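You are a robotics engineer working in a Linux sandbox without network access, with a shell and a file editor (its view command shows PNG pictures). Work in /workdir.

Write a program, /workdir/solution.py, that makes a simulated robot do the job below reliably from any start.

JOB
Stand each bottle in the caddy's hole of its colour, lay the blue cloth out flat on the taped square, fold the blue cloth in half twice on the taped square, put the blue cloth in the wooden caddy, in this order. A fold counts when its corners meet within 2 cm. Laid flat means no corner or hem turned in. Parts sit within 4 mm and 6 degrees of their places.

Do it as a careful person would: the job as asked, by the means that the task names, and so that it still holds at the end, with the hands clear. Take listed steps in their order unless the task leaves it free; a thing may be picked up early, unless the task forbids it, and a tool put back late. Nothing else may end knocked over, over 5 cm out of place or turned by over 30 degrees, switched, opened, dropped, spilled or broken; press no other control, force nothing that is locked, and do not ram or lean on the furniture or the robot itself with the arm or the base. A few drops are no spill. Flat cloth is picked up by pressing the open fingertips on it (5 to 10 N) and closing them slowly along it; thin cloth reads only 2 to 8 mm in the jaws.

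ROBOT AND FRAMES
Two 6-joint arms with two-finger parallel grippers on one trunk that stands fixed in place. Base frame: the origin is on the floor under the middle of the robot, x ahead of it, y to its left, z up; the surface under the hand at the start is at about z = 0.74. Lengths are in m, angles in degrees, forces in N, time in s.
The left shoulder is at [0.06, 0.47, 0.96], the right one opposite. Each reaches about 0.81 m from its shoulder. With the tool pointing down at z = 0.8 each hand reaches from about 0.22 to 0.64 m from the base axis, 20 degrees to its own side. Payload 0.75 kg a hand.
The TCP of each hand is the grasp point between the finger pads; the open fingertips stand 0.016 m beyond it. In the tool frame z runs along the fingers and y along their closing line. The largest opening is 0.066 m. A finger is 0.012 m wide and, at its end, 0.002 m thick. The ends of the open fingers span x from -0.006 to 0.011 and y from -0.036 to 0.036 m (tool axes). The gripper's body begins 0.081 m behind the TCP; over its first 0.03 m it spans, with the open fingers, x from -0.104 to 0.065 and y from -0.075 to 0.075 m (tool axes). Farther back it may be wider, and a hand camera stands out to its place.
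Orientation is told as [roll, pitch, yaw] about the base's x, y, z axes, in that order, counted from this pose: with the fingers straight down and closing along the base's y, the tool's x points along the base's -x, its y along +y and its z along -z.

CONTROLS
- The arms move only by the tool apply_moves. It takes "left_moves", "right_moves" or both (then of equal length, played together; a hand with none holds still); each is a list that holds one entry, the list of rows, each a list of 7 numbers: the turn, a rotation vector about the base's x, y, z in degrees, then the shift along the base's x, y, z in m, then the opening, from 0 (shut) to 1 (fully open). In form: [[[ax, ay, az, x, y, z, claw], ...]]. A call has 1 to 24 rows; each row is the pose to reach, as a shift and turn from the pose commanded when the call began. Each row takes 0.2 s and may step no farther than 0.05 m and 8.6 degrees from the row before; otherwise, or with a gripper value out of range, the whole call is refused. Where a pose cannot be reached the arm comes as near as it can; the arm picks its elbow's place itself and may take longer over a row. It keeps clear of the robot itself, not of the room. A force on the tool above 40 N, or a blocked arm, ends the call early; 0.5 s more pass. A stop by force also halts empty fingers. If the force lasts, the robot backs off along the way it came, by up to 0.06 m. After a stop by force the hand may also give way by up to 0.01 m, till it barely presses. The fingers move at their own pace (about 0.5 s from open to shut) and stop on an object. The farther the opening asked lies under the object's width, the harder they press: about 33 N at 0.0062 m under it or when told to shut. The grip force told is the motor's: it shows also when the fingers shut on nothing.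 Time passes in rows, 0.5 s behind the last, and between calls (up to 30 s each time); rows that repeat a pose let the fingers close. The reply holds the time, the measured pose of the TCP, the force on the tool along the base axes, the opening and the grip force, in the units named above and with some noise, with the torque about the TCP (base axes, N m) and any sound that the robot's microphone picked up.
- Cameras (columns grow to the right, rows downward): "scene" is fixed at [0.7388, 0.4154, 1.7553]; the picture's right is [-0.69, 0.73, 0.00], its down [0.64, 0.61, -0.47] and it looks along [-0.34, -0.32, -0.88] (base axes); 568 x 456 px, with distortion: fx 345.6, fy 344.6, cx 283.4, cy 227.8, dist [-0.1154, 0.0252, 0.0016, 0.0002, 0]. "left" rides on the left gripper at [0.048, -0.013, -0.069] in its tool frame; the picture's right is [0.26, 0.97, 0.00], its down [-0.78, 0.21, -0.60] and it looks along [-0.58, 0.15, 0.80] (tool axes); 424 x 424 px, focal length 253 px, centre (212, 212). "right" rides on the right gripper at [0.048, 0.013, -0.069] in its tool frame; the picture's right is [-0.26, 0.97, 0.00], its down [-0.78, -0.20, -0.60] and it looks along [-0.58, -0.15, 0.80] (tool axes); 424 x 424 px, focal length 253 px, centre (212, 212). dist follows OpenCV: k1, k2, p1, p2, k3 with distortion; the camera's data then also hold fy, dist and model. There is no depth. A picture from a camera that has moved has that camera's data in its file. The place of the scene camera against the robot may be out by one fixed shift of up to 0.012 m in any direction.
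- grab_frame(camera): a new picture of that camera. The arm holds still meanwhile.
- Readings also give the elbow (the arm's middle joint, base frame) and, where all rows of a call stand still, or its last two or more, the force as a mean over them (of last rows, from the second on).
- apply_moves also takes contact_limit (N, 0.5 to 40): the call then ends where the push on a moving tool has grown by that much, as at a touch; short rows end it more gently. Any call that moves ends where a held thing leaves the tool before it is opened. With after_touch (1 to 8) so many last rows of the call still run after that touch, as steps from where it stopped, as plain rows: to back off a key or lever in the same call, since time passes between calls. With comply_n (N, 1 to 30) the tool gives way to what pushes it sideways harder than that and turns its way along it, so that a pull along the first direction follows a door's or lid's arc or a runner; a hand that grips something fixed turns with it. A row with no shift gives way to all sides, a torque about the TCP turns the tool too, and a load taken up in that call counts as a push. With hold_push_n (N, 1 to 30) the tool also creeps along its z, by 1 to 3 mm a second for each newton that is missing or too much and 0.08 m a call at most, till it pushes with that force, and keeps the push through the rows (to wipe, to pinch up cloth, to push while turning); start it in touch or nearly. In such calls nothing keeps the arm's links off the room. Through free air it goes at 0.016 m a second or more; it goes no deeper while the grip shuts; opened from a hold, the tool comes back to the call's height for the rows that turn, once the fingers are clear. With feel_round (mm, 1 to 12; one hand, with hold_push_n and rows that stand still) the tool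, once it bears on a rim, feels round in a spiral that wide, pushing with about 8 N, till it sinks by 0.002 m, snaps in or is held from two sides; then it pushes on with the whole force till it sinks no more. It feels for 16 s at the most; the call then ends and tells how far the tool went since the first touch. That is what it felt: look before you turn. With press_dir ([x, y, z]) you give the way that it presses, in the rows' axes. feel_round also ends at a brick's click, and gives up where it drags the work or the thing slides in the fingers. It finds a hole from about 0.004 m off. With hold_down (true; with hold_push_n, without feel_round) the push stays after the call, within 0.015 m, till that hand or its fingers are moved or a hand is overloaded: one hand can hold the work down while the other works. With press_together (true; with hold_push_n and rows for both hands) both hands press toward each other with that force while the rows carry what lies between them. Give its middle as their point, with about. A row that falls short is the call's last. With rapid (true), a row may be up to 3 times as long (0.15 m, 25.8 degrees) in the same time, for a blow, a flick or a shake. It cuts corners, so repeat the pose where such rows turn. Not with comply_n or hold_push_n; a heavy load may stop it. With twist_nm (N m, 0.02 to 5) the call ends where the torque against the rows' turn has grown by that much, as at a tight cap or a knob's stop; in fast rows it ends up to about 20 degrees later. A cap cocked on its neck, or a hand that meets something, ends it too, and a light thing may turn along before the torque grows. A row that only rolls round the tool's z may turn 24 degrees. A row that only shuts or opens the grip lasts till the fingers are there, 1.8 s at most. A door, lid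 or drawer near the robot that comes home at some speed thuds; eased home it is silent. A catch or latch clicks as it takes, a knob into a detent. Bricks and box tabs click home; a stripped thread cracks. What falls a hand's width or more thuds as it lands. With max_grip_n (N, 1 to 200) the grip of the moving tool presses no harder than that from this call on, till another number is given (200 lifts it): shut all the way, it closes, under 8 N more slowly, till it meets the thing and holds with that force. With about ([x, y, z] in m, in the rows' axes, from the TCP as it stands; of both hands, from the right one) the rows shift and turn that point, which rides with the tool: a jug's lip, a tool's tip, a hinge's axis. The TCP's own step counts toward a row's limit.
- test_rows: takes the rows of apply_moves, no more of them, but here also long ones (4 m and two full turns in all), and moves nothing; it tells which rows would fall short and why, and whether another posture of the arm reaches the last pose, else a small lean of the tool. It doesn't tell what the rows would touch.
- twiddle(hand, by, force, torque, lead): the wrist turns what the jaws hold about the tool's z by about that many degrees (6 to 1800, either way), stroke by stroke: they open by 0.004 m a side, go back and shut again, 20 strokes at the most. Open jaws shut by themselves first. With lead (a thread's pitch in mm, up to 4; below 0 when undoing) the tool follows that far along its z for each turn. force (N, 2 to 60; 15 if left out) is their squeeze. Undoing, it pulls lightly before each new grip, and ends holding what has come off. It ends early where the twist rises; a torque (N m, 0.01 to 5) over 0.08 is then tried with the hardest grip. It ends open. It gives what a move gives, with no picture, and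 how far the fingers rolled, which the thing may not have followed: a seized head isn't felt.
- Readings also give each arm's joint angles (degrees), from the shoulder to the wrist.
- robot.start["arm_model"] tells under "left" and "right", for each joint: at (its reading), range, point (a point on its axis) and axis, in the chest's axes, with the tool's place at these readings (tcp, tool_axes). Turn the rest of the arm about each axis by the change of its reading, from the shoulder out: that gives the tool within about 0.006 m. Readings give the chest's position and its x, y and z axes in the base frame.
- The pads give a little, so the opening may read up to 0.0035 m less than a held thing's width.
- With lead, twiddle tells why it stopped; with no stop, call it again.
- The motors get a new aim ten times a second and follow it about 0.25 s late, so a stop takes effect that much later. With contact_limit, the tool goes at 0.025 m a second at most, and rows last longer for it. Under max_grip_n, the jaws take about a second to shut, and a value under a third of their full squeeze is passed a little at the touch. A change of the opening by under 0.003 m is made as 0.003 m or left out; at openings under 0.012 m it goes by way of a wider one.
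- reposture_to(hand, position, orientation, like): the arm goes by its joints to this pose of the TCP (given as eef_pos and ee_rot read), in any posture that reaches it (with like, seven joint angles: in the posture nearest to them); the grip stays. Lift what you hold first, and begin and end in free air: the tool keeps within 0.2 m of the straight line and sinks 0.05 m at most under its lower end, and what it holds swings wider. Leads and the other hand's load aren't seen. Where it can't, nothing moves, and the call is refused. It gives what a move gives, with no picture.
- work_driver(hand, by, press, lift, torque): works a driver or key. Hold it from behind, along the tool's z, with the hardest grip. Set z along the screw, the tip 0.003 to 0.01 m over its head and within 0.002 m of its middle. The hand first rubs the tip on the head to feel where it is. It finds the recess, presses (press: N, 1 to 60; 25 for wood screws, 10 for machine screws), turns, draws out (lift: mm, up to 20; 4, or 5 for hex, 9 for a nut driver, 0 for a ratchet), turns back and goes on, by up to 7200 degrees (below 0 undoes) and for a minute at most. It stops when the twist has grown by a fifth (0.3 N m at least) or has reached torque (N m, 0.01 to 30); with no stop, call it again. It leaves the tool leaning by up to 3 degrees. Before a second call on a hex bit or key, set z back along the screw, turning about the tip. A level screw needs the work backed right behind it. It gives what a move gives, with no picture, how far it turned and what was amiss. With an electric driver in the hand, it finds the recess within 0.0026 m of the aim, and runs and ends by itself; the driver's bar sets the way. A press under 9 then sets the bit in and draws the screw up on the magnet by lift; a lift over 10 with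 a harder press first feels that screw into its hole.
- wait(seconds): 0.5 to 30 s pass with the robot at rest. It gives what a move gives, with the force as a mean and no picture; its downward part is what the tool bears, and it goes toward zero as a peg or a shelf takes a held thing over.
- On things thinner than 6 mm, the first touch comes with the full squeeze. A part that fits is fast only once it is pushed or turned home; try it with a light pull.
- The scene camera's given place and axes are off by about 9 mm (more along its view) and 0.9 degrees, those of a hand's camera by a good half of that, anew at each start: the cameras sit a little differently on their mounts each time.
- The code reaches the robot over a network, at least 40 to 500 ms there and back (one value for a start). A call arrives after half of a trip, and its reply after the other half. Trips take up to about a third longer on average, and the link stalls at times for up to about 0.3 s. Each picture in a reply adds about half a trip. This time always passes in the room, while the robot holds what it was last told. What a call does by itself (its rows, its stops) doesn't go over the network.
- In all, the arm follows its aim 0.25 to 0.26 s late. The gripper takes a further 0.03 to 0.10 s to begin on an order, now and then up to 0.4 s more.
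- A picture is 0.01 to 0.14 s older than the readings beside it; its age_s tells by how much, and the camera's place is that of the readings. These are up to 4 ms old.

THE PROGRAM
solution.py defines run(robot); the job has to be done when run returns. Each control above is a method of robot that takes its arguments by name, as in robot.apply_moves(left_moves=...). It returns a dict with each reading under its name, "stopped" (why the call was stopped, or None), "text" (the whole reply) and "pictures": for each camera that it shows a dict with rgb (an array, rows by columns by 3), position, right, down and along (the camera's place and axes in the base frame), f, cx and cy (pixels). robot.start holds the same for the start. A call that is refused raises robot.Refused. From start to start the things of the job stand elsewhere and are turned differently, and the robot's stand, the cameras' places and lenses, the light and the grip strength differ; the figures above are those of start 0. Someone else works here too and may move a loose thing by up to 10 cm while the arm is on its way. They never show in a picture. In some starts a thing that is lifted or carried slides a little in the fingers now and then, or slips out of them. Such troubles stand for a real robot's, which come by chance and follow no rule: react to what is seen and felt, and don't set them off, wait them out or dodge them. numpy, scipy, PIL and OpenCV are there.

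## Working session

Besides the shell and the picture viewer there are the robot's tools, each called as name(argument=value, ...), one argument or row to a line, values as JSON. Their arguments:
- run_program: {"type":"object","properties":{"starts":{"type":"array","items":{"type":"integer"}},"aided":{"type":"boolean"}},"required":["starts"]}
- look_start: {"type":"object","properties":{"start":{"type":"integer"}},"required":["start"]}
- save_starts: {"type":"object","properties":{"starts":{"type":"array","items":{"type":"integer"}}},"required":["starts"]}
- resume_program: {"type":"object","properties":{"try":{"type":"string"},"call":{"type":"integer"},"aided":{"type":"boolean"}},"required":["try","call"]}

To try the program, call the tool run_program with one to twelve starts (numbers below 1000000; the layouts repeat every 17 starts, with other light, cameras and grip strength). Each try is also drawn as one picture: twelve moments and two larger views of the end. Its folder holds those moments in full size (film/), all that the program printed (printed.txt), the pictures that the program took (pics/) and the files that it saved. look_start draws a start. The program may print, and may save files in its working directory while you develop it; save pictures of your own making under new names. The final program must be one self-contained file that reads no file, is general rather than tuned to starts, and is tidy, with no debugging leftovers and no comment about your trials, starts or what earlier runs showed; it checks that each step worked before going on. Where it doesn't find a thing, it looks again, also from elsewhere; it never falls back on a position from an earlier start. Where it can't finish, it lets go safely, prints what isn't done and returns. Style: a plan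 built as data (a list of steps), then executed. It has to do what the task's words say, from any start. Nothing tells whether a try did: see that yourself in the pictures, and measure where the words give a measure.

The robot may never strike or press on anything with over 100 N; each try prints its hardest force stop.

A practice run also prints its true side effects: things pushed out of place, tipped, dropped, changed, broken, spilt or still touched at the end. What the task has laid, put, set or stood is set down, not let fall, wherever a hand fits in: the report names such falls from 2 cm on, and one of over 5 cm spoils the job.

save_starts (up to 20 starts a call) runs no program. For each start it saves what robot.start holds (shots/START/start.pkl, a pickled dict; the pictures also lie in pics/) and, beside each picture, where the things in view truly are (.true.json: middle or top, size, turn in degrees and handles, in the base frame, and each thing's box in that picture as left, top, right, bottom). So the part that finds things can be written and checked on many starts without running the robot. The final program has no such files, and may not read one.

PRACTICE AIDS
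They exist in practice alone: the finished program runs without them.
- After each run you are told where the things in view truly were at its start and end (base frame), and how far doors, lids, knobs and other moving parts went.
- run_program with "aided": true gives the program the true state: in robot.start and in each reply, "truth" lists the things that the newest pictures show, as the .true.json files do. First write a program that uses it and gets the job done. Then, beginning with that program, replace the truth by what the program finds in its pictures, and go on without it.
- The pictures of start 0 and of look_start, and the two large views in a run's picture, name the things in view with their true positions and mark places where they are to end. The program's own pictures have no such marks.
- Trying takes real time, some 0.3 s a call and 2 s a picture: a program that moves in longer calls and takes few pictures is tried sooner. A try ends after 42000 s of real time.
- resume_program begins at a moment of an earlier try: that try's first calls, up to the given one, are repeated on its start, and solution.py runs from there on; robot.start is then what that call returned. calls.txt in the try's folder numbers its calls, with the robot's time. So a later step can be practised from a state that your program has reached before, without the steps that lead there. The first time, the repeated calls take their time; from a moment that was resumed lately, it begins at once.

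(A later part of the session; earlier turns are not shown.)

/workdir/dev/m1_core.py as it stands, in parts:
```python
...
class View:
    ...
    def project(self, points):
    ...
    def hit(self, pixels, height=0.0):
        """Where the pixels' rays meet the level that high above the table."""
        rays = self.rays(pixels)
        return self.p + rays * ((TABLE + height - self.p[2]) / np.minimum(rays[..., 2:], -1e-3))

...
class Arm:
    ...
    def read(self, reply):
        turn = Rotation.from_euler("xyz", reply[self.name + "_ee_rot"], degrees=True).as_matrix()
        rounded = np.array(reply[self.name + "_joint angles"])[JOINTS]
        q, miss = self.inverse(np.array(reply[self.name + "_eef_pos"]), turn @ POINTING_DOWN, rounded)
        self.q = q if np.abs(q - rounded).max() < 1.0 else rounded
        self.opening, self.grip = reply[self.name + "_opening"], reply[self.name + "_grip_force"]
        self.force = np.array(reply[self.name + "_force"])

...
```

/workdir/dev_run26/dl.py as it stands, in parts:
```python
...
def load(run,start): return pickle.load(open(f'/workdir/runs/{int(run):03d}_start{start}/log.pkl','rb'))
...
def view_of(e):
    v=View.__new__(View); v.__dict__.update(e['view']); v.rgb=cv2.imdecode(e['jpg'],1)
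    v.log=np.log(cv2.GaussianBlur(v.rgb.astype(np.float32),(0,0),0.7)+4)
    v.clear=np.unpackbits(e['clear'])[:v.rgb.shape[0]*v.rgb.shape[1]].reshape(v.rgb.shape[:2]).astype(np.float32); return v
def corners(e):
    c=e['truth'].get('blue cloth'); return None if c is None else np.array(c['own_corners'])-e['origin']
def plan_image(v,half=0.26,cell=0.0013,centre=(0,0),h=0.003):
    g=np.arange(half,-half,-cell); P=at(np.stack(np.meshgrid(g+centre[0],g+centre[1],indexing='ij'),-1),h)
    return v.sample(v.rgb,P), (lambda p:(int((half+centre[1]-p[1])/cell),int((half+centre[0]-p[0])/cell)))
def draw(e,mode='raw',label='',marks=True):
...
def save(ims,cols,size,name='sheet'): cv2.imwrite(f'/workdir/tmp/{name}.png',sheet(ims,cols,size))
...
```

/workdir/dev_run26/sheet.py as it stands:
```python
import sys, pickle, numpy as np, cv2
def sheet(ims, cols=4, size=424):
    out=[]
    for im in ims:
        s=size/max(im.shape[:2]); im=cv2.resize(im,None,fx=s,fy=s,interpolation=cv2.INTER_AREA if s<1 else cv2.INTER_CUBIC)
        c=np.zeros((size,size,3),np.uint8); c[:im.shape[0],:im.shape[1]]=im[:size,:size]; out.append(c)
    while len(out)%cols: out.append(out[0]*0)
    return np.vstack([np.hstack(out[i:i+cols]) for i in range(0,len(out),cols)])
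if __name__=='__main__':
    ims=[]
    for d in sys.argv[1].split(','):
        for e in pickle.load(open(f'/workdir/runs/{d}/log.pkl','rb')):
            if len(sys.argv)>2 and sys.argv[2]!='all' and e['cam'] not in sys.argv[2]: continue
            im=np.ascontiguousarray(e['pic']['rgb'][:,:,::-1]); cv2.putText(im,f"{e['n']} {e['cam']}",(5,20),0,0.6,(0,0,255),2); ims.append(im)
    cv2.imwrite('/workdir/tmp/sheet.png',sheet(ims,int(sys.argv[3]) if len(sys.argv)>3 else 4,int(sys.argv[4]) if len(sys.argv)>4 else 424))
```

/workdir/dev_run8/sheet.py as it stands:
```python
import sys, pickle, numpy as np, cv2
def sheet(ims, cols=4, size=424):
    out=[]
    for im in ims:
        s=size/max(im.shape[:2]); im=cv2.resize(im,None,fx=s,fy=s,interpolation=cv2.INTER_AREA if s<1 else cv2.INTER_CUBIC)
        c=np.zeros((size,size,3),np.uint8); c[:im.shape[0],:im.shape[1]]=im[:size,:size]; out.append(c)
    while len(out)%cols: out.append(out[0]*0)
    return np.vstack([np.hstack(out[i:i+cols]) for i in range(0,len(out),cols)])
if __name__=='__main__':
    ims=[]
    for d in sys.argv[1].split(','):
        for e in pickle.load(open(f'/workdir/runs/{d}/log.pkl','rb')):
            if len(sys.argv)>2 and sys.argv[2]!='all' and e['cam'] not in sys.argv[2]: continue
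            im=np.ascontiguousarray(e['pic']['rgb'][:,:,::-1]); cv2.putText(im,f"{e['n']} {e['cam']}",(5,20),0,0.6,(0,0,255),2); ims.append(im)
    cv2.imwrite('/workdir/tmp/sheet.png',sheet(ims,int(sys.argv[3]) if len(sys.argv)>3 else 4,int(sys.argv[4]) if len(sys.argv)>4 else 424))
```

```bash
cd /workdir && for s in 36 38 39 40 41 42 44 46; do echo "== $s"; grep -A14 -E "FOLD 2" runs/028_start$s/out.txt | grep -E "FOLD 2|shut|SURVEY|hang|set " | sed -E 's/^\[([0-9]+) t=[0-9.]+\]/\1/; s/, /,/g; s/ +/ /g' | cut -c1-190 | tail -n 6; done
```

```text
== 36
405 SURVEY open 0.51 [[-58,146,1],[-174,-95,1],[-177,-99,10],[-63,134,12]] area 0.48 [[128,274],-25,[5,5,5,4]]
405 FOLD 2 [-0.118 0.022] [-0.002 -0.033] -25 20
417 shut left lean 30 op 2.2 grip 17.1 off [ 0.5 -1.8 4.1] slid [1. 1.4] F 22.0 10.5
417 shut right lean -22 op 4.7 grip 17.8 off [-1.4 -0.7 3.9] slid [1.6 2.3] F 14.3 11.6
422 hang [[-227,1,1],[-243,-3,2],[-249,52,31],[-222,54,35]] [17,63,63,62,69,27]
423 set [[-153,6,1],[-152,14,1],[-123,61,6],[-120,50,1]] [8,63,55,55,48,12] tilt [[-22.0,-30.0],[-23.0,22.0]]
== 38
365 SURVEY open 0.51 [[-173,-110,1],[-166,-104,9],[-70,114,6],[-69,113,1]] area 0.48 [[138,256],-24,[10,7,3,7]]
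365 FOLD 2 [-0.122 0.001] [ 0.005 -0.054] -24 20
377 shut left lean 30 op 3.5 grip 16.2 off [ 0.6 -2.3 5.3] slid [2.6 1.2] F 25.3 15.1
377 shut right lean -22 op 2.3 grip 15.9 off [1.5 1.3 3.5] slid [-3.7 -2.3] F 10.3 13.1
382 hang [[-247,70,37],[-253,71,64],[-234,63,34],[-242,55,30]] [28,15,17,36,39,12]
383 set [[-109,71,2],[-86,70,10],[-103,61,2],[-110,55,4]] [24,12,16,21,29,9] tilt [[-22.0,-31.0],[-23.0,22.0]]
== 39
295 FOLD 2 [-0.05 0.074] [ 0.016 -0.035] -59 14
307 shut left lean 30 op 4.2 grip 16.8 off [ 2.4 -0.7 2.9] slid [ 0.6 -1.8] F 10.0 8.3
307 shut right lean -22 op 3.4 grip 16.9 off [1.9 0.6 4.4] slid [-2.5 2.2] F 18.1 13.7
312 hang [[-230,-58,33],[-256,-57,39],[-255,-76,45],[-229,-63,49]] [27,33,17,20,29,29]
313 set [[-121,-61,3],[-120,-55,18],[-121,-62,24],[-108,-64,7]] [16,21,14,9,19,21] tilt [[-22.0,-30.0],[-23.0,22.0]]
320 SURVEY open 0.26 [[-121,-60,2],[-122,-54,18],[-122,-62,23],[-109,-63,7]] area 0.25 [[142,129],-1,[11,8,9,6]]
== 40
274 FOLD 2 [-0.118 0. ] [-0. -0.048] -22 14
284 shut left lean 30 op 3.4 grip 16.2 off [ 0.5 -0.8 2.2] slid [-0.2 -0.6] F 18.8 10.6
284 shut right lean -22 op 2.0 grip 15.8 off [-0.1 0.2 5.4] slid [-0.8 0.8] F 12.2 10.7
289 hang [[-218,55,38],[-248,59,47],[-248,56,35],[-237,34,29]] [32,30,30,12,33,25]
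290 set [[-112,45,1],[-118,59,3],[-123,62,1],[-129,25,1]] [15,20,26,6,36,37] tilt [[-22.0,-30.0],[-23.0,22.0]]
297 SURVEY open 0.27 [[-113,46,1],[-119,58,4],[-125,62,1],[-130,26,1]] area 0.26 [[148,137],1,[15,18,10,7]]
== 41
496 FOLD 2 [-0.048 0.077] [ 0.019 -0.037] -59 17
507 shut left lean 30 op 4.1 grip 17.0 off [ 1.7 -1.3 2.8] slid [-2.2 1.7] F 14.3 3.2
507 shut right lean -22 op 3.3 grip 16.5 off [-0.2 0.6 2.9] slid [-2.4 1.4] F 24.0 8.2
512 hang [[-239,-53,27],[-228,-57,36],[-251,-67,42],[-241,-42,25]] [15,24,11,26,23,32]
513 set [[-117,-52,3],[-106,-61,1],[-113,-65,2],[-122,-47,1]] [14,14,7,8,21,20] tilt [[-22.0,-30.0],[-23.0,22.0]]
== 42
205 FOLD 2 [-0.115 0.002] [ 0.004 -0.047] -22 14
216 shut left lean 30 op 4.8 grip 18.1 off [ 1. -1.8 2.7] slid [ 1.7 -0.5] F 17.7 10.1
216 shut right lean -22 op 4.5 grip 18.8 off [-0.4 -1.2 2.7] slid [-3.5 1.5] F 12.7 14.5
221 hang [[-257,66,41],[-225,64,36],[-240,62,35],[-253,61,34]] [32,18,9,15,28,13]
222 set [[-124,65,15],[-117,65,1],[-117,62,2],[-123,66,10]] [16,15,5,3,11,11] tilt [[-22.0,-30.0],[-23.0,22.0]]
229 SURVEY open 0.27 [[-124,64,15],[-117,65,1],[-117,62,2],[-124,66,10]] area 0.25 [[142,129],0,[5,10,7,7]]
== 44
280 FOLD 2 [-0.11 0.002] [ 0.008 -0.046] -22 17
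291 shut left lean 30 op 4.4 grip 17.2 off [ 2.1 -0.9 1.9] slid [-0.3 -0.8] F 19.0 9.5
291 shut right lean -22 op 2.1 grip 15.2 off [2.4 1.1 4.5] slid [-1.8 0.2] F 11.8 8.3
296 hang [[-217,58,31],[-245,62,40],[-233,56,29],[-219,67,37]] [30,16,11,17,27,20]
297 set [[-112,61,1],[-123,61,5],[-125,61,3],[-113,64,3]] [12,13,4,3,11,12] tilt [[-22.0,-31.0],[-23.0,22.0]]
304 SURVEY open 0.26 [[-114,59,1],[-127,59,4],[-128,59,2],[-116,62,3]] area 0.24 [[141,129],4,[4,22,7,5]]
== 46
501 FOLD 2 [-0.117 0.012] [ 0.008 -0.045] -24 14
510 shut left lean 30 op 3.9 grip 33.4 off [ 1.8 -2.4 3.7] slid [-2.3 2.9] F 17.3 4.3
510 shut right lean -22 op 3.9 grip 32.6 off [0.5 1.4 5. ] slid [-2.7 -1.8] F 14.2 11.8
515 hang [[-233,64,24],[-225,59,36],[-257,76,43],[-249,73,52]] [15,33,33,37,32,12]
517 set [[-114,65,2],[-102,71,1],[-98,79,20],[-92,79,9]] [13,28,27,21,15,13] tilt [[-22.0,-30.0],[-23.0,22.0]]
524 SURVEY open 0.26 [[-117,64,1],[-104,71,1],[-102,77,19],[-95,78,9]] area 0.25 [[134,141],0,[10,11,11,12]]
```

```bash
cd /workdir && cat dev/devlog.py | sed -n 1,140p; sed -n 1,60p dev/dl.py
```

```text
# ---------------------------------------------------------------- development harness (not in the final program)
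import os, pickle, re, time, traceback
np.set_printoptions(suppress=True, linewidth=200, precision=4)
START = int((re.findall(r"start(\d+)", os.getcwd()) or [0])[-1])
OUT = open("out.txt", "w") if "runs" in os.getcwd() else None
SPY = None

def say(*a):
    print(f"[{SPY.n} t={SPY.t}]" if SPY else "", *a, file=OUT, flush=True)

class Spy:
    def __init__(self, robot):
        global SPY
        SPY = self
        self.robot, self.start, self.Refused = robot, robot.start, robot.Refused
        self.n, self.t, self.truth, self.log, self.calls, self.tag = 0, 0, robot.start.get("truth"), [], [], ""
        self.last, self.origin, self.known, self.rig = robot.start, np.array([0.432, 0, 0]), {}, None
        self.note(robot.start)
    def note(self, r):
        if "left_eef_pos" in r: self.last, self.t = r, r["t"]
        for x in r.get("truth") or []:
            self.known[x["name"] + (" top" if "top" in x else "")] = x
            if x["name"] == "taped square": self.origin = np.array([*x["top"][:2], 0])
    def __getattr__(self, name):
        def call(**k):
            r = getattr(self.robot, name)(**k)
            self.n += 1
            self.note(r)
            self.calls.append((name, k, {a: b for a, b in r.items() if a != "pictures"}))
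            if r.get("stopped"): say("STOPPED", r["stopped"])
            extra = [l for l in r.get("text", "").split("\n") if name != "grab_frame" and l and not l.startswith(("t:", "left_", "right_", "chest", "left joints", "right joints"))]
            if extra: say("   ", extra)
            return r
        return call
    def cloth(self):
        c = self.known.get("blue cloth")
        return None if c is None else np.array(c["own_corners"]) - self.origin
    def save(self):
        pickle.dump(self.log, open("log.pkl", "wb"))
        pickle.dump(dict(start=self.start, calls=self.calls), open("calls.pkl", "wb"))

_look = Rig.look
def logged_look(self, camera, tag=""):
    view = _look(self, camera)
    if SPY:
        SPY.rig = self
        state = {k: v for k, v in view.__dict__.items() if k in ("p", "R", "focal", "centre", "lens", "tool")}
        SPY.log.append(dict(n=SPY.n, t=SPY.t, cam=camera, tag=tag or SPY.tag, jpg=cv2.imencode(".png", view.rgb)[1], view=state, clear=np.packbits(view.clear > 0.5),
                            truth=dict(SPY.known), origin=SPY.origin, hands={h: (*a.pose(), a.opening) for h, a in self.arms.items()},
                            cal=(self.calibration.errors, self.calibration.evidence, self.calibration.information.astype(np.float64), self.calibration.rough_stand)))
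    return view
Rig.look = logged_look

def show(rig, tag, *hands):
    for h in hands or HANDS:
        a = rig.arms[h]; p, R = a.pose()
        say(tag, h, "p", p, "miss mm", np.round((p - a.aim[0]) * 1000, 1), "deg", round(turn_between(R, a.aim[1]), 1), "F", a.force, "op", a.opening)

def truth_of(colour, place):
    x = SPY.known.get(colour + " squeeze bottle")
    return None if x is None or place is None else (np.round((place - (np.array(x["centre"]) - SPY.origin)[:2]) * 1000, 1).tolist(), round(x["centre"][2] - 0.794, 4), x["tilt"])

def report_bottles(b):
    c = SPY.known.get("wooden caddy")
    say("BOTTLES caddy", np.round(b.caddy.middle, 4), round(b.caddy.yaw, 1), "".join(k[0] for k in b.caddy.colours), "true", c and np.array(c["centre"]) - SPY.origin - [0.0825, 0, 0], "stood", {k: truth_of(k, b.caddy.hole(k)) for k in b.stood}, "loose", {k: truth_of(k, p) for k, p in b.loose.items()})

def cloth_mm():
    C = SPY.cloth()
    return None if C is None else np.round((C - at([0, 0])) * 1000).astype(int).tolist()

def report_cloth(o):
    SPY.log[-1]["tag"], SPY.log[-2]["tag"] = "surveyr", "surveyl"
    say("SURVEY open", SPY.known.get("blue cloth", {}).get("lies_open"), cloth_mm(), "area", round(o.area / 0.265 ** 2, 2), o.found and [np.round(np.array(x) * k).astype(int).tolist() for x, k in zip((o.sides, o.skew, o.gaps), (1000, 1, 1000))])

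def report_hold(pinch):
    C = SPY.cloth()
    say("   hold", pinch.hand, "op", round(pinch.arm.opening * 1000, 1), "grip", pinch.arm.grip, "corners at", None if C is None else np.round(np.linalg.norm(C - pinch.arm.pose()[0], axis=1) * 1000).astype(int).tolist())

def harness(body):
    def run(robot):
        spy = Spy(robot)
        t = time.time()
        try:
            body(spy)
        except Exception:
            say(traceback.format_exc()); print("EXCEPTION")
        finally:
            say("real seconds", round(time.time() - t)); spy.save()
    return run

def resumed(robot, folder, call):
    """A rig and its parts as they were at that call of an earlier try."""
    old = pickle.load(open(f"/workdir/runs/{folder}/calls.pkl", "rb"))
    log = [e for e in pickle.load(open(f"/workdir/runs/{folder}/log.pkl", "rb")) if e["n"] <= call]
    robot.start = old["start"]
    robot.known, robot.origin = dict(log[-1]["truth"]), log[-1]["origin"]
    rig = Rig(robot)
    cache = f"/workdir/tmp/cal_{folder}.pkl"
    cal = log[-1].get("cal") or (pickle.load(open(cache, "rb")) if os.path.exists(cache) else None)
    c = rig.calibration
    rig.square_found = True
    if cal:
        c.errors, c.evidence, c.information, c.rough_stand = cal
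    else:
        c.rough_stand = np.r_[-robot.origin[:2], 0]
        for hand, arm in rig.arms.items():
            rig.calibrate_mount(arm, View(old["start"]["pictures"][hand]))
    reply = robot.wait(seconds=0.5)
    for arm in rig.arms.values():
        arm.read(reply); arm.resume(); arm.claw = min(1.0, arm.opening / JAW)
        if cal: arm.mount_known, arm.calibrations = True, 3
    if not cal:
        rig.get_bearings()
        pickle.dump((c.errors, c.evidence, c.information, c.rough_stand), open(cache, "wb"))
    bottles = Bottles(rig)
    bottles.caddy = Caddy((np.array(robot.known["wooden caddy"]["centre"]) - robot.origin)[:2] - [0.0825, 0], 0.0, ["black", "teal", "violet", "white"])
    bottles.stood = set(COLOURS)
    return rig, bottles, Cloth(rig, bottles)

def spread_of(C=None):
    C = SPY.cloth() if C is None else C
    D = cdist(C, C) * 1000
    return np.round(D[np.triu_indices(4, 1)]).astype(int).tolist()
"""offline helpers: load logged views, make sheets"""
import pickle,sys,glob,os
os.chdir('/workdir/dev')
for _p in sorted(glob.glob('m[0-9]_*.py')): exec(compile(open(_p).read(),_p,'exec'))
from sheet import sheet
def say(*a):
    if VERBOSE: print(*a)
VERBOSE=bool(os.environ.get('V'))
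np.set_printoptions(suppress=True,linewidth=200,precision=4)
def load(run,start): return pickle.load(open(f'/workdir/runs/{int(run):03d}_start{start}/log.pkl','rb'))
def starts(run): return sorted(int(d.split('start')[-1]) for d in glob.glob(f'/workdir/runs/{int(run):03d}_start*'))
def view_of(e):
    v=View.__new__(View); v.__dict__.update(e['view']); v.rgb=cv2.imdecode(e['jpg'],1)
    v.log=np.log(cv2.GaussianBlur(v.rgb.astype(np.float32),(0,0),0.7)+4)
    v.clear=np.unpackbits(e['clear'])[:v.rgb.shape[0]*v.rgb.shape[1]].reshape(v.rgb.shape[:2]).astype(np.float32); return v
def corners(e):
    c=e['truth'].get('blue cloth'); return None if c is None else np.array(c['own_corners'])-e['origin']
def plan_image(v,half=0.26,cell=0.0013,centre=(0,0),h=0.003):
    g=np.arange(half,-half,-cell); P=at(np.stack(np.meshgrid(g+centre[0],g+centre[1],indexing='ij'),-1),h)
    return v.sample(v.rgb,P), (lambda p:(int((half+centre[1]-p[1])/cell),int((half+centre[0]-p[0])/cell)))
def draw(e,mode='raw',label='',marks=True):
    v=view_of(e); c=corners(e)
    if mode=='plan':
        im,px=plan_image(v); pts=[] if c is None else [px(v.hit(v.project(p),0.003)) for p in c]
    else:
        im=v.rgb; pts=[] if c is None else [tuple(int(x) for x in np.clip(v.project(p),-999,999)) for p in c]
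    im=np.ascontiguousarray(im[...,::-1])
    if marks:
        for i,p in enumerate(pts): cv2.circle(im,p,3,[(0,0,255),(0,255,0),(0,255,255),(255,0,255)][i],1)
    if mode=='raw' and e['cam']!='scene': im=np.ascontiguousarray(im[::-1,::-1]) if False else im
    if mode=='zoom' and c is not None:
        m=np.mean(pts,0).astype(int); r=90 if e['cam']=='scene' else 150
        im=cv2.resize(cv2.getRectSubPix(im,(2*r,2*r),(float(m[0]),float(m[1]))),(400,400),interpolation=cv2.INTER_CUBIC)
    cv2.putText(im,f"{label} {e['n']} {e['tag']}",(4,22),0,0.7,(0,0,255),2); return im
def draw_outline(es,label='',half=0.26,cell=0.0013,centre=(0,0),o=None):
    vs=[view_of(e) for e in es]; o=o or Outline(vs); im,px=plan_image(vs[0],half,cell,centre); im=np.ascontiguousarray(im[...,::-1])
    if len(vs)>1:
        im2=plan_image(vs[1],half,cell,centre)[0][...,::-1]; g=np.arange(half,-half,-cell); P=at(np.stack(np.meshgrid(g+centre[0],g+centre[1],indexing='ij'),-1))
        bad=vs[0].sample(vs[0].clear,P)<0.99; im[bad]=im2[bad]
    if o.found:
        for p,t in zip(o.points[::2],o.true_edge[::2]): cv2.circle(im,px(p),0,(255,255,255) if t else (0,0,255))
        for v in o.vertices:
            cv2.line(im,px(v.place),px(v.place+0.015*v.outward),(0,255,255),1); cv2.putText(im,f"{v.angle:.0f}/{v.unlike_corner:.1f}",px(v.place+0.03*v.outward+[0,0.03]),0,0.42,(0,255,255),1)
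    c=corners(es[0])
    if c is not None:
        for i,p in enumerate(c): cv2.circle(im,px(p),3,[(0,0,255),(0,255,0),(0,160,255),(255,0,255)][i],1)
    cv2.putText(im,f"{label} {es[0]['n']} {es[0]['tag']}",(4,18),0,0.6,(0,0,255),2); return im
def save(ims,cols,size,name='sheet'): cv2.imwrite(f'/workdir/tmp/{name}.png',sheet(ims,cols,size))
if __name__=='__main__':
    # dl.py RUN starts|all tag[:mode],tag[:mode] cols size
    run=sys.argv[1]; ss=starts(run) if sys.argv[2]=='all' else sys.argv[2].split(','); ims=[]
    for s in ss:
        L=load(run,s)
        for t in sys.argv[3].split(','):
            t,_,mode=t.partition(':'); es=[e for e in L if t=='all' or e['tag']==t or (t.endswith('*') and e['tag'].startswith(t[:-1]))]
            ims+=[draw(e,mode or 'raw',f's{s}') for e in es] or [np.zeros((9,9,3),np.uint8)]
    save(ims,int(sys.argv[4]),int(sys.argv[5]))
```

```bash
cd /workdir && cat dev/t40.py | head -30; python3 dev/t40.py 28:36:missed 28:38:missed 4 330 2>&1 | tail -3; grep -E "shut|FOLD 2" runs/028_start36/out.txt | tail -n 22 | cut -c1-150 | head -16
```

```text
from dl import *
# t40.py run:start:n,n ... cols size  -> raw pictures
ims=[]
for a in sys.argv[1:-2]:
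    r,s,ns=a.split(':'); L=load(r,s)
    for n in ns.split(','):
        for e in L:
            if str(e['n'])==n or e['tag']==n:
                im=draw(e,'raw',f'{r}/{s}'); ims.append(cv2.resize(im,None,fx=2,fy=2,interpolation=cv2.INTER_CUBIC))
save(ims,int(sys.argv[-2]),int(sys.argv[-1]))
[323 t=493.5]    shut right lean 16 op 2.5 grip 14.6 off [-1.1  0.6  1.6] slid [-0.2  0.1] F 13.9 14.8
[336 t=512.7] FOLD 2 [-0.113  0.002] [ 0.005 -0.047] -23 14
[346 t=530.2]    shut left lean 30 op 2.2 grip 17.2 off [ 1.9 -1.8  3.8] slid [ 0.1 -0.2] F 18.8 8.6
[346 t=530.2]    shut right lean -22 op 0.0 grip 25.6 off [-0.2  1.4  3.9] slid [ 0.4 -0.4] F 9.4 4.1
[353 t=550.2] FOLD 2 [-0.118  0.006] [ 0.005 -0.037] -19 20
[364 t=568.9]    shut left lean 30 op 2.5 grip 17.0 off [ 0.3 -2.2  4.1] slid [2.1 0. ] F 22.9 10.0
[364 t=568.9]    shut right lean -22 op 0.0 grip 25.5 off [2.4 1.9 4.5] slid [-0.7 -1.7] F 13.3 10.5
[371 t=579.1] FOLD 2 [-0.119  0.007] [ 0.003 -0.033] -18 20
[382 t=597.3]    shut left lean 30 op 2.5 grip 17.4 off [ 0.2 -1.7  3.9] slid [ 0.7 -0.8] F 26.4 14.6
[382 t=597.3]    shut right lean -22 op 0.0 grip 26.2 off [ 0.8 -1.8  4.8] slid [-0.8  2.4] F 13.9 7.3
[389 t=612.7] FOLD 2 [-0.121  0.016] [ 0.002 -0.026] -19 20
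[398 t=627.3]    shut left lean 30 op 13.1 grip 15.2 off [ 0.7 -1.3  4. ] slid [-1.4 -2.1] F 22.9 13.5
[398 t=627.3]    shut right lean -22 op 0.0 grip 26.1 off [0.1 1.1 5.1] slid [ 0.5 -2.1] F 13.5 12.9
[405 t=637.4] FOLD 2 [-0.118  0.022] [-0.002 -0.033] -25 20
[417 t=658.2]    shut left lean 30 op 2.2 grip 17.1 off [ 0.5 -1.8  4.1] slid [1.  1.4] F 22.0 10.5
[417 t=658.2]    shut right lean -22 op 4.7 grip 17.8 off [-1.4 -0.7  3.9] slid [1.6 2.3] F 14.3 11.6
```

View /workdir/tmp/sheet.png

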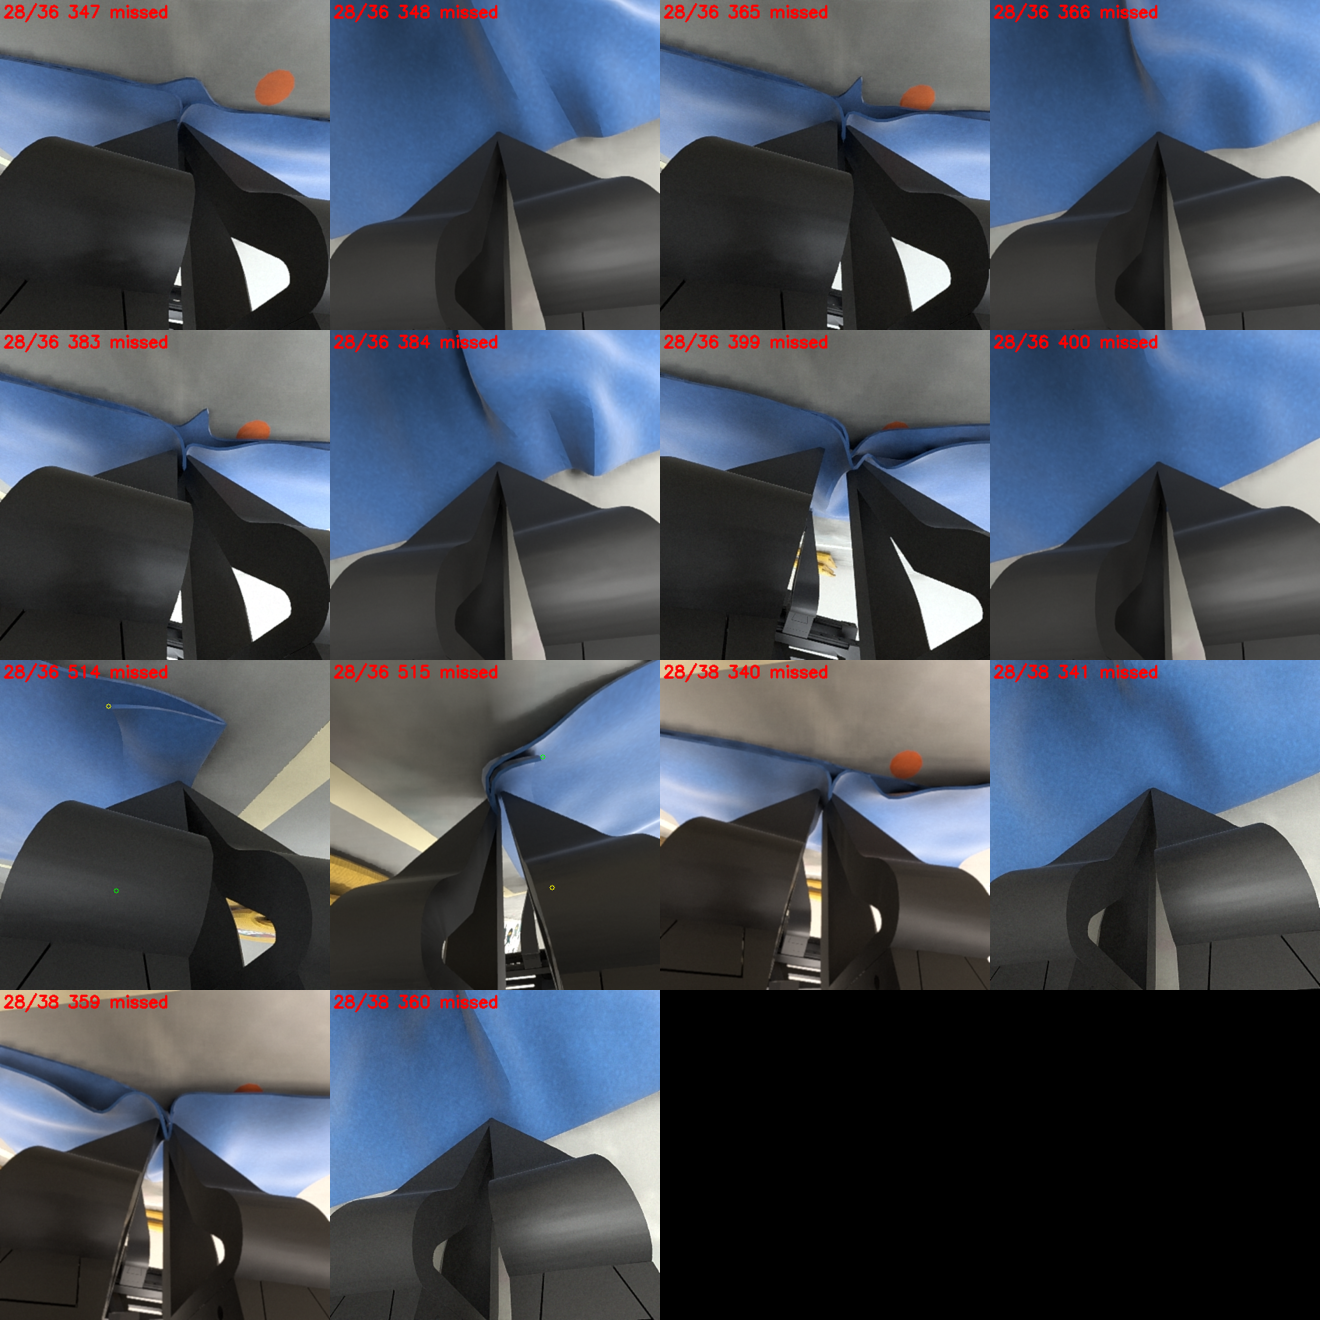

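```bash
cd /workdir/dev && cat > t53.py <<'E'
from dl import *
import re
# fold-2 sequence per start: hem-side "up" picture, survey crop after fold 2, end picture
run=sys.argv[1]; ims=[]
for s in sys.argv[2].split(','):
    L=load(run,s); T=open(f'/workdir/runs/{int(run):03d}_start{s}/out.txt').read()
    P="'fold': 'P'" in T
    for m in re.finditer(r'\[(\d+) t=[0-9.]+\] STOW',T):
        n=int(m.group(1)); ups=[e for e in L if e['tag']=='up' and e['n']<n][-2:]
        sv=[e for e in L if e['tag'] in('surveyl','surveyr') and e['n']<=n][-2:]
        end=[e for e in L if e['tag']=='end' and e['n']>n][:1]
        ims.append(draw(ups[int(P)],'raw',f's{s}'))
        for e in [sv[0 if not P else 1]]+end:
            v=view_of(e); c=corners(e); mid=c.mean(0)[:2]
            cen=np.array([-0.06,0]) if e['tag']!='end' else np.array([0.043,-0.35])
            im,px=plan_image(v,0.11,0.0005,cen,0.008); im=np.ascontiguousarray(im[...,::-1])
            for i,p in enumerate(c): cv2.circle(im,px(v.hit(v.project(p),0.008)),4,[(0,0,255),(0,255,0),(0,255,255),(255,0,255)][i],1)
            cv2.putText(im,f"{s} {e['n']} {round(cdist(c,c).max()*1000)}",(4,22),0,0.7,(0,0,255),2); ims.append(im)
save(ims,6,300)
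E
python3 t53.py 28 38,39,40,41,42,44,46
```

```text
(no output)
```

View /workdir/tmp/sheet.png

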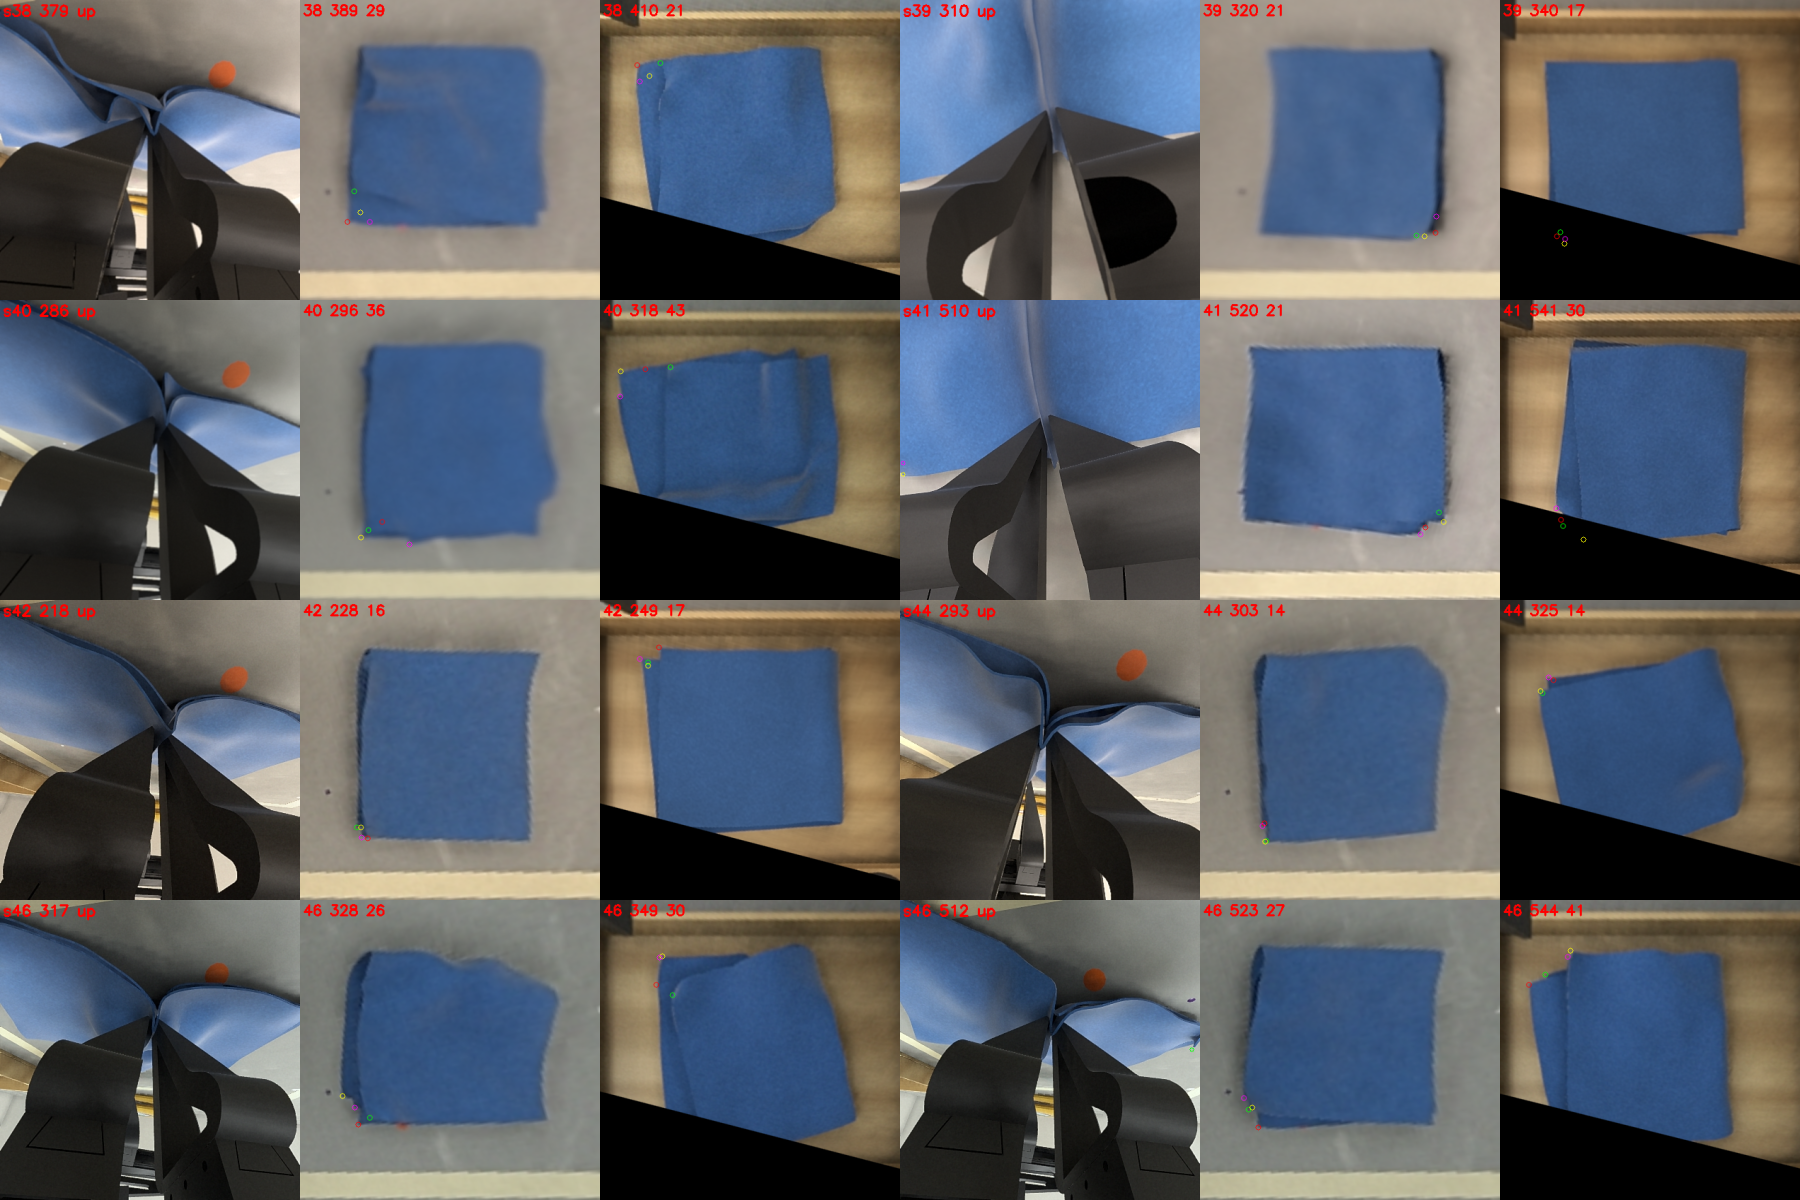

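```bash
cd /workdir && sed -n 215,480p dev/m1_core.py
```

```text
        lines = [fit_line(edge) for edge in edges]
        corners += [crossing(lines[0], lines[1]), crossing(lines[1], lines[2])]
    return np.array(corners)


def tape_likeness(view):
    """Per pixel: how yellow, how bright, whether seen."""
    warm = (view.log[..., 0] + view.log[..., 1]) / 2
    return np.dstack([warm - view.log[..., 2], warm, view.clear])


def band_score(middle, one_side, other_side):
    """Above 0.4 where a band is brighter and yellower than the like ground on both its sides."""
    rise = np.minimum(middle - one_side, middle - other_side)
    unlike = np.abs(one_side - other_side)
    score = np.minimum(rise[..., 0] / 0.15, rise[..., 1] / 0.2) - unlike[..., 1] - 2 * unlike[..., 0]
    return np.where(np.minimum(one_side[..., 2], other_side[..., 2]) > 0.99, score, -1.0)


def square_sides(step):
    """For each side of the square: the axis across it, its sign, and points along its middle."""
    for axis in (0, 1):
        for sign in (-1, 1):
            run = np.arange(0.025 - SQUARE_HALF[1 - axis], SQUARE_HALF[1 - axis] - 0.024, step)
            points = np.zeros((len(run), 2))
            points[:, axis], points[:, 1 - axis] = sign * SQUARE_HALF[axis], run
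            yield axis, sign, points


def search_square(view):
    """The centre and heading of the taped square wherever it shows best in a view, or None."""
    cell = 0.004
    xs, ys = np.arange(0.0, 1.0, cell), np.arange(-0.6, 0.6, cell)
    plan = cv2.blur(view.sample(tape_likeness(view), at(np.stack(np.meshgrid(xs, ys, indexing="ij"), -1))), (2, 2))
    bands = [band_score(plan, np.roll(plan, 5, a), np.roll(plan, -5, a)) > 0.4 for a in (0, 1)]
    bands = [cv2.GaussianBlur(b.astype(np.float32), (0, 0), 2) for b in bands]
    best = (0.35, None)
    for yaw in np.arange(-24, 25, 2.0):
        votes = 0
        for axis, _, points in square_sides(0.02):
            shifts = np.round(points @ [along(yaw), along(yaw + 90)] / cell).astype(int)
            votes = votes + np.sqrt(np.mean([np.roll(bands[axis], -s, (0, 1)) for s in shifts], 0)) / 4
        i, j = np.unravel_index(votes.argmax(), votes.shape)
        if votes[i, j] > best[0]:
            best = (votes[i, j], (np.array([xs[i], ys[j]]), yaw))
    return best[1]


def tape_edges(view, features, reach):
    """Rows (u, v, axis, coordinate): pixels on the tape's edges and where they belong."""
    offsets = np.arange(-reach - TAPE, reach + TAPE, 0.001)
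    width, flank = 20, 16
    rows = []
    for axis, sign, points in square_sides(0.008):
        across = np.eye(2)[axis]
        strips = view.sample(features, at(points[:, None] + offsets[:, None] * across))
        ground = uniform_filter1d(strips, 6, axis=1)
        score = band_score(uniform_filter1d(strips, 12, axis=1), np.roll(ground, flank, 1), np.roll(ground, -flank, 1))
        score[:, :width] = score[:, -width:] = -1
        for i in np.flatnonzero(score.max(1) > 0.4):
            for edge in (-1, 1):
                span = score[i].argmax() + edge * np.arange(flank, 2, -1)
                offset = edge_offsets(strips[i, span, :2].sum(1), offsets[span])[0]
                pixel = view.project(at(points[i] + offset * across))
                rows.append([*pixel, axis, sign * SQUARE_HALF[axis] + edge * TAPE / 2])
    return np.array(rows).reshape(-1, 4)


def register(view, shift_doubt, turn_doubt):
    """Corrects the view's camera pose by the tape; gives the fit's information matrix, or None."""
    p, R = view.p, view.R
    features = tape_likeness(view)
    doubt = np.repeat([shift_doubt, turn_doubt], 3)
    change = np.zeros(6)
    stages = ((0.05, 0.008), (0.025, 0.003), (0.008, 0.001))

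    def misfit(x, rows, scale):
        view.p, view.R = p + x[:3], exp_rot(x[3:]) @ R
        errors = view.hit(rows[:, :2])[np.arange(len(rows)), rows[:, 2].astype(int)] - rows[:, 3]
        return np.r_[errors, x / doubt * scale]

    for reach, scale in stages[0 if turn_doubt > 0.03 else 1:]:
        rows = tape_edges(view, features, reach)
        if len(rows) < 30:
            view.p, view.R = p, R
            return None
        fit = least_squares(misfit, change, loss="cauchy", f_scale=scale, args=(rows, scale))
        change = fit.x
        good = np.abs(misfit(change, rows, scale)[:-6]) < 0.002
    if good.mean() < 0.8:
        view.p, view.R = p, R
        return None
    slopes = fit.jac[:-6][good] / 0.0015
    return slopes.T @ slopes


# ---------------------------------------------------------------- arms

class Calibration:
    """What the pictures tell of the robot's stand and of each arm's errors.

    Positions in this program are told from the middle of the taped square, x away from the robot.
    """

    # Joint offsets (6), a shift of the whole arm (3), shift (3) and turn (3) of the camera on its mount.
    ARM_DOUBT = np.r_[np.radians([1.2, 0.6, 0.8, 3.0, 2.5, 2.5]), 0.005, 0.005, 0.003, [0.004] * 3, [0.006] * 3]

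    def __init__(self):
        doubt = np.r_[self.ARM_DOUBT, self.ARM_DOUBT, 0.04, 0.04, 0.07]
        self.errors, self.evidence, self.information = np.zeros(33), np.zeros(33), np.diag(doubt ** -2.0)
        self.rough_stand = np.zeros(3)

    def stand(self):
        """The place and axes of the robot's base."""
        x, y, yaw = self.rough_stand + self.errors[30:]
        return np.array([x, y, 0.0]), exp_rot(yaw * UP)

    def state(self):
        return self.errors, self.evidence, self.information

    def take(self, misfit, weight):
        """Takes in a measurement whose misfit depends on the errors."""
        evidence, information = self.evidence, self.information
        for _ in range(3):
            errors, base = self.errors, misfit()
            slopes = []
            for step in np.eye(33) * 1e-5:
                self.errors = errors + step
                slopes.append((misfit() - base) / 1e-5)
            slopes = np.array(slopes)
            self.information = information + slopes @ weight @ slopes.T
            self.evidence = evidence + slopes @ weight @ (errors @ slopes - base)
            self.errors = np.linalg.solve(self.information, self.evidence)


class Arm:
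    """One arm: its kinematics and what it was last told."""

    def __init__(self, name, start, calibration):
        self.name, self.side, self.calibration = name, SIDE[name], calibration
        self.share = slice(0, 15) if name == "left" else slice(15, 30)
        model = start["arm_model"][name]
        origin, axes = np.array(start["chest position"]), np.array(start["chest axes"])
        self.zero = np.array(model["at"])[JOINTS]
        self.limits = np.array(model["range"], float)[JOINTS].T
        self.limits[0, 2] = LEAST_BEND
        self.pivots = origin + np.array(model["point"])[JOINTS] @ axes
        self.axes = unit(np.array(model["axis"])[JOINTS] @ axes)
        self.home = (origin + np.array(model["tcp"]) @ axes,
                     Rotation.from_matrix((np.array(model["tool_axes"]) @ axes).T).as_matrix())
        self.wrist = -TIP - UP * ((self.home[0] - self.pivots[4]) @ self.home[1][:, 2])
        self.mount_known, self.calibrations = False, 0
        self.q = self.zero.copy()
        self.read(start)
        view = View(start["pictures"][name])
        p, R = self.forward(self.q)[:2]
        self.mount = ((view.p - p) @ R, R.T @ view.R)
        self.claw = min(1.0, self.opening / JAW)
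        self.resume()

    @property
    def errors(self):
        return self.calibration.errors[self.share]

    @property
    def shoulder(self):
        origin, axes = self.calibration.stand()
        return origin + axes @ (self.pivots[1] + self.errors[6:9])

    def forward(self, q):
        """The TCP's place, axes and Jacobian as the motors tell them."""
        turns = exp_rot(self.axes * np.radians(q - self.zero)[:, None])
        R, shift, pivots, axes = np.eye(3), np.zeros(3), [], []
        for turn, pivot, axis in zip(turns, self.pivots, self.axes):
            pivots.append(R @ pivot + shift)
            axes.append(R @ axis)
            R = R @ turn
            shift = pivots[-1] - R @ pivot
        p = R @ self.home[0] + shift
        return p, R @ self.home[1], np.vstack([np.cross(axes, p - np.array(pivots)).T, np.array(axes).T])

    def inverse(self, p, R, q):
        """Joint angles near q for that TCP pose, and by how much they miss it."""
        weight = np.array([1, 1, 1, 0.2, 0.2, 0.2])
        for _ in range(40):
            p_now, R_now, jacobian = self.forward(q)
            miss = np.r_[p - p_now, log_rot(R @ R_now.T)] * weight
            if np.linalg.norm(miss) < 1e-4:
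                break
            jacobian = jacobian * weight[:, None]
            step = np.degrees(np.linalg.solve(jacobian.T @ jacobian + 2e-5 * np.eye(6), jacobian.T @ miss))
            q = np.clip(q + step * min(1.0, 15 / np.abs(step).max()), *self.limits)
        return q, float(np.linalg.norm(miss))

    def true_tcp(self, q):
        p, R = self.forward(q + np.degrees(self.errors[:6]))[:2]
        origin, axes = self.calibration.stand()
        return origin + axes @ (p + self.errors[6:9]), axes @ R

    def pose(self, q=None):
        """Where the fingertips truly are."""
        p, R = self.true_tcp(self.q if q is None else q)
        return p + R @ TIP, R

    def solve(self, p, R, q=None):
        """The motor readings (near q) that bring the fingertips to that pose, and by how much they miss it."""
        facing, offsets = self.facing(p), np.degrees(self.errors[:6])
        usual = np.array([-self.side * facing, 30, 75, 0, 70, self.side * wrap(swing_and_yaw(R)[1] - facing)])
        origin, axes = self.calibration.stand()
        goal = (p - R @ TIP - origin) @ axes - self.errors[6:9], axes.T @ R
        best = self.inverse(*goal, usual if q is None else q + offsets)
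        if q is not None and best[1] > 0.003:
            best = min(best, self.inverse(*goal, usual), key=lambda found: found[1])
        return best[0] - offsets, best[1]

    def overreach(self, p, R):
        return dist(p + R @ self.wrist, self.shoulder) - SPAN

    def eased(self, p, R):
        """The axes R, tilted outward just as far as the arm's length needs."""
        across = np.r_[along(self.facing(p) - 90), 0]

        def excess(angle):
            return self.overreach(p, exp_rot(across * angle) @ R)

        if excess(0.0) <= 0:
            return R
        return exp_rot(across * (brentq(excess, 0.0, 1.0, xtol=1e-4) if excess(1.0) < 0 else 1.0)) @ R

    def facing(self, p):
        return heading(np.asarray(p)[:2] - self.shoulder[:2])

    def yaw_of(self, p, R):
        """The hand's heading, counted so that it never passes the wrist's end."""
        return self.facing(p) + wrap(swing_and_yaw(R)[1] - self.facing(p))

    def reaches(self, p, R):
        """Whether the pose is reached clear of the joints' ends and of the stretched postures."""
        if self.overreach(p, R) > -0.004:
            return False
        q, miss = self.solve(p, R)
        margin = np.array([5, 4, 4, 5, 4, 10])
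        return miss < 0.001 and q[4] > 12 and (q > self.limits[0] + margin).all() and (q < self.limits[1] - margin).all()

    def read(self, reply):
        turn = Rotation.from_euler("xyz", reply[self.name + "_ee_rot"], degrees=True).as_matrix()
        rounded = np.array(reply[self.name + "_joint angles"])[JOINTS]
        q, miss = self.inverse(np.array(reply[self.name + "_eef_pos"]), turn @ POINTING_DOWN, rounded)
        self.q = q if np.abs(q - rounded).max() < 1.0 else rounded
        self.opening, self.grip = reply[self.name + "_opening"], reply[self.name + "_grip_force"]
        self.force = np.array(reply[self.name + "_force"])

    def resume(self):
        """Takes the present posture as the one that was asked for."""
        self.wanted, self.drag, self.push = self.q.copy(), np.zeros(6), np.zeros(3)
        self.told = self.forward(self.q + SAG)[:2]
        self.aim = self.pose()

    def order(self, p, R, push):
        """The TCP pose to command for a fingertip pose, allowing for sag, friction and a push."""
        q = self.solve(p, self.eased(p, R), self.wanted)[0]
        self.drag = np.clip(self.drag + (q - self.wanted) / 0.08, -1, 1)
        self.wanted, self.aim, self.push = q, (p, R), push
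        give = self.forward(q)[2][:3].T @ push / STIFFNESS
        return self.forward(np.clip(q + SAG + FRICTION * self.drag + give, *(self.limits + [[0.5], [-0.5]])))[:2]
```

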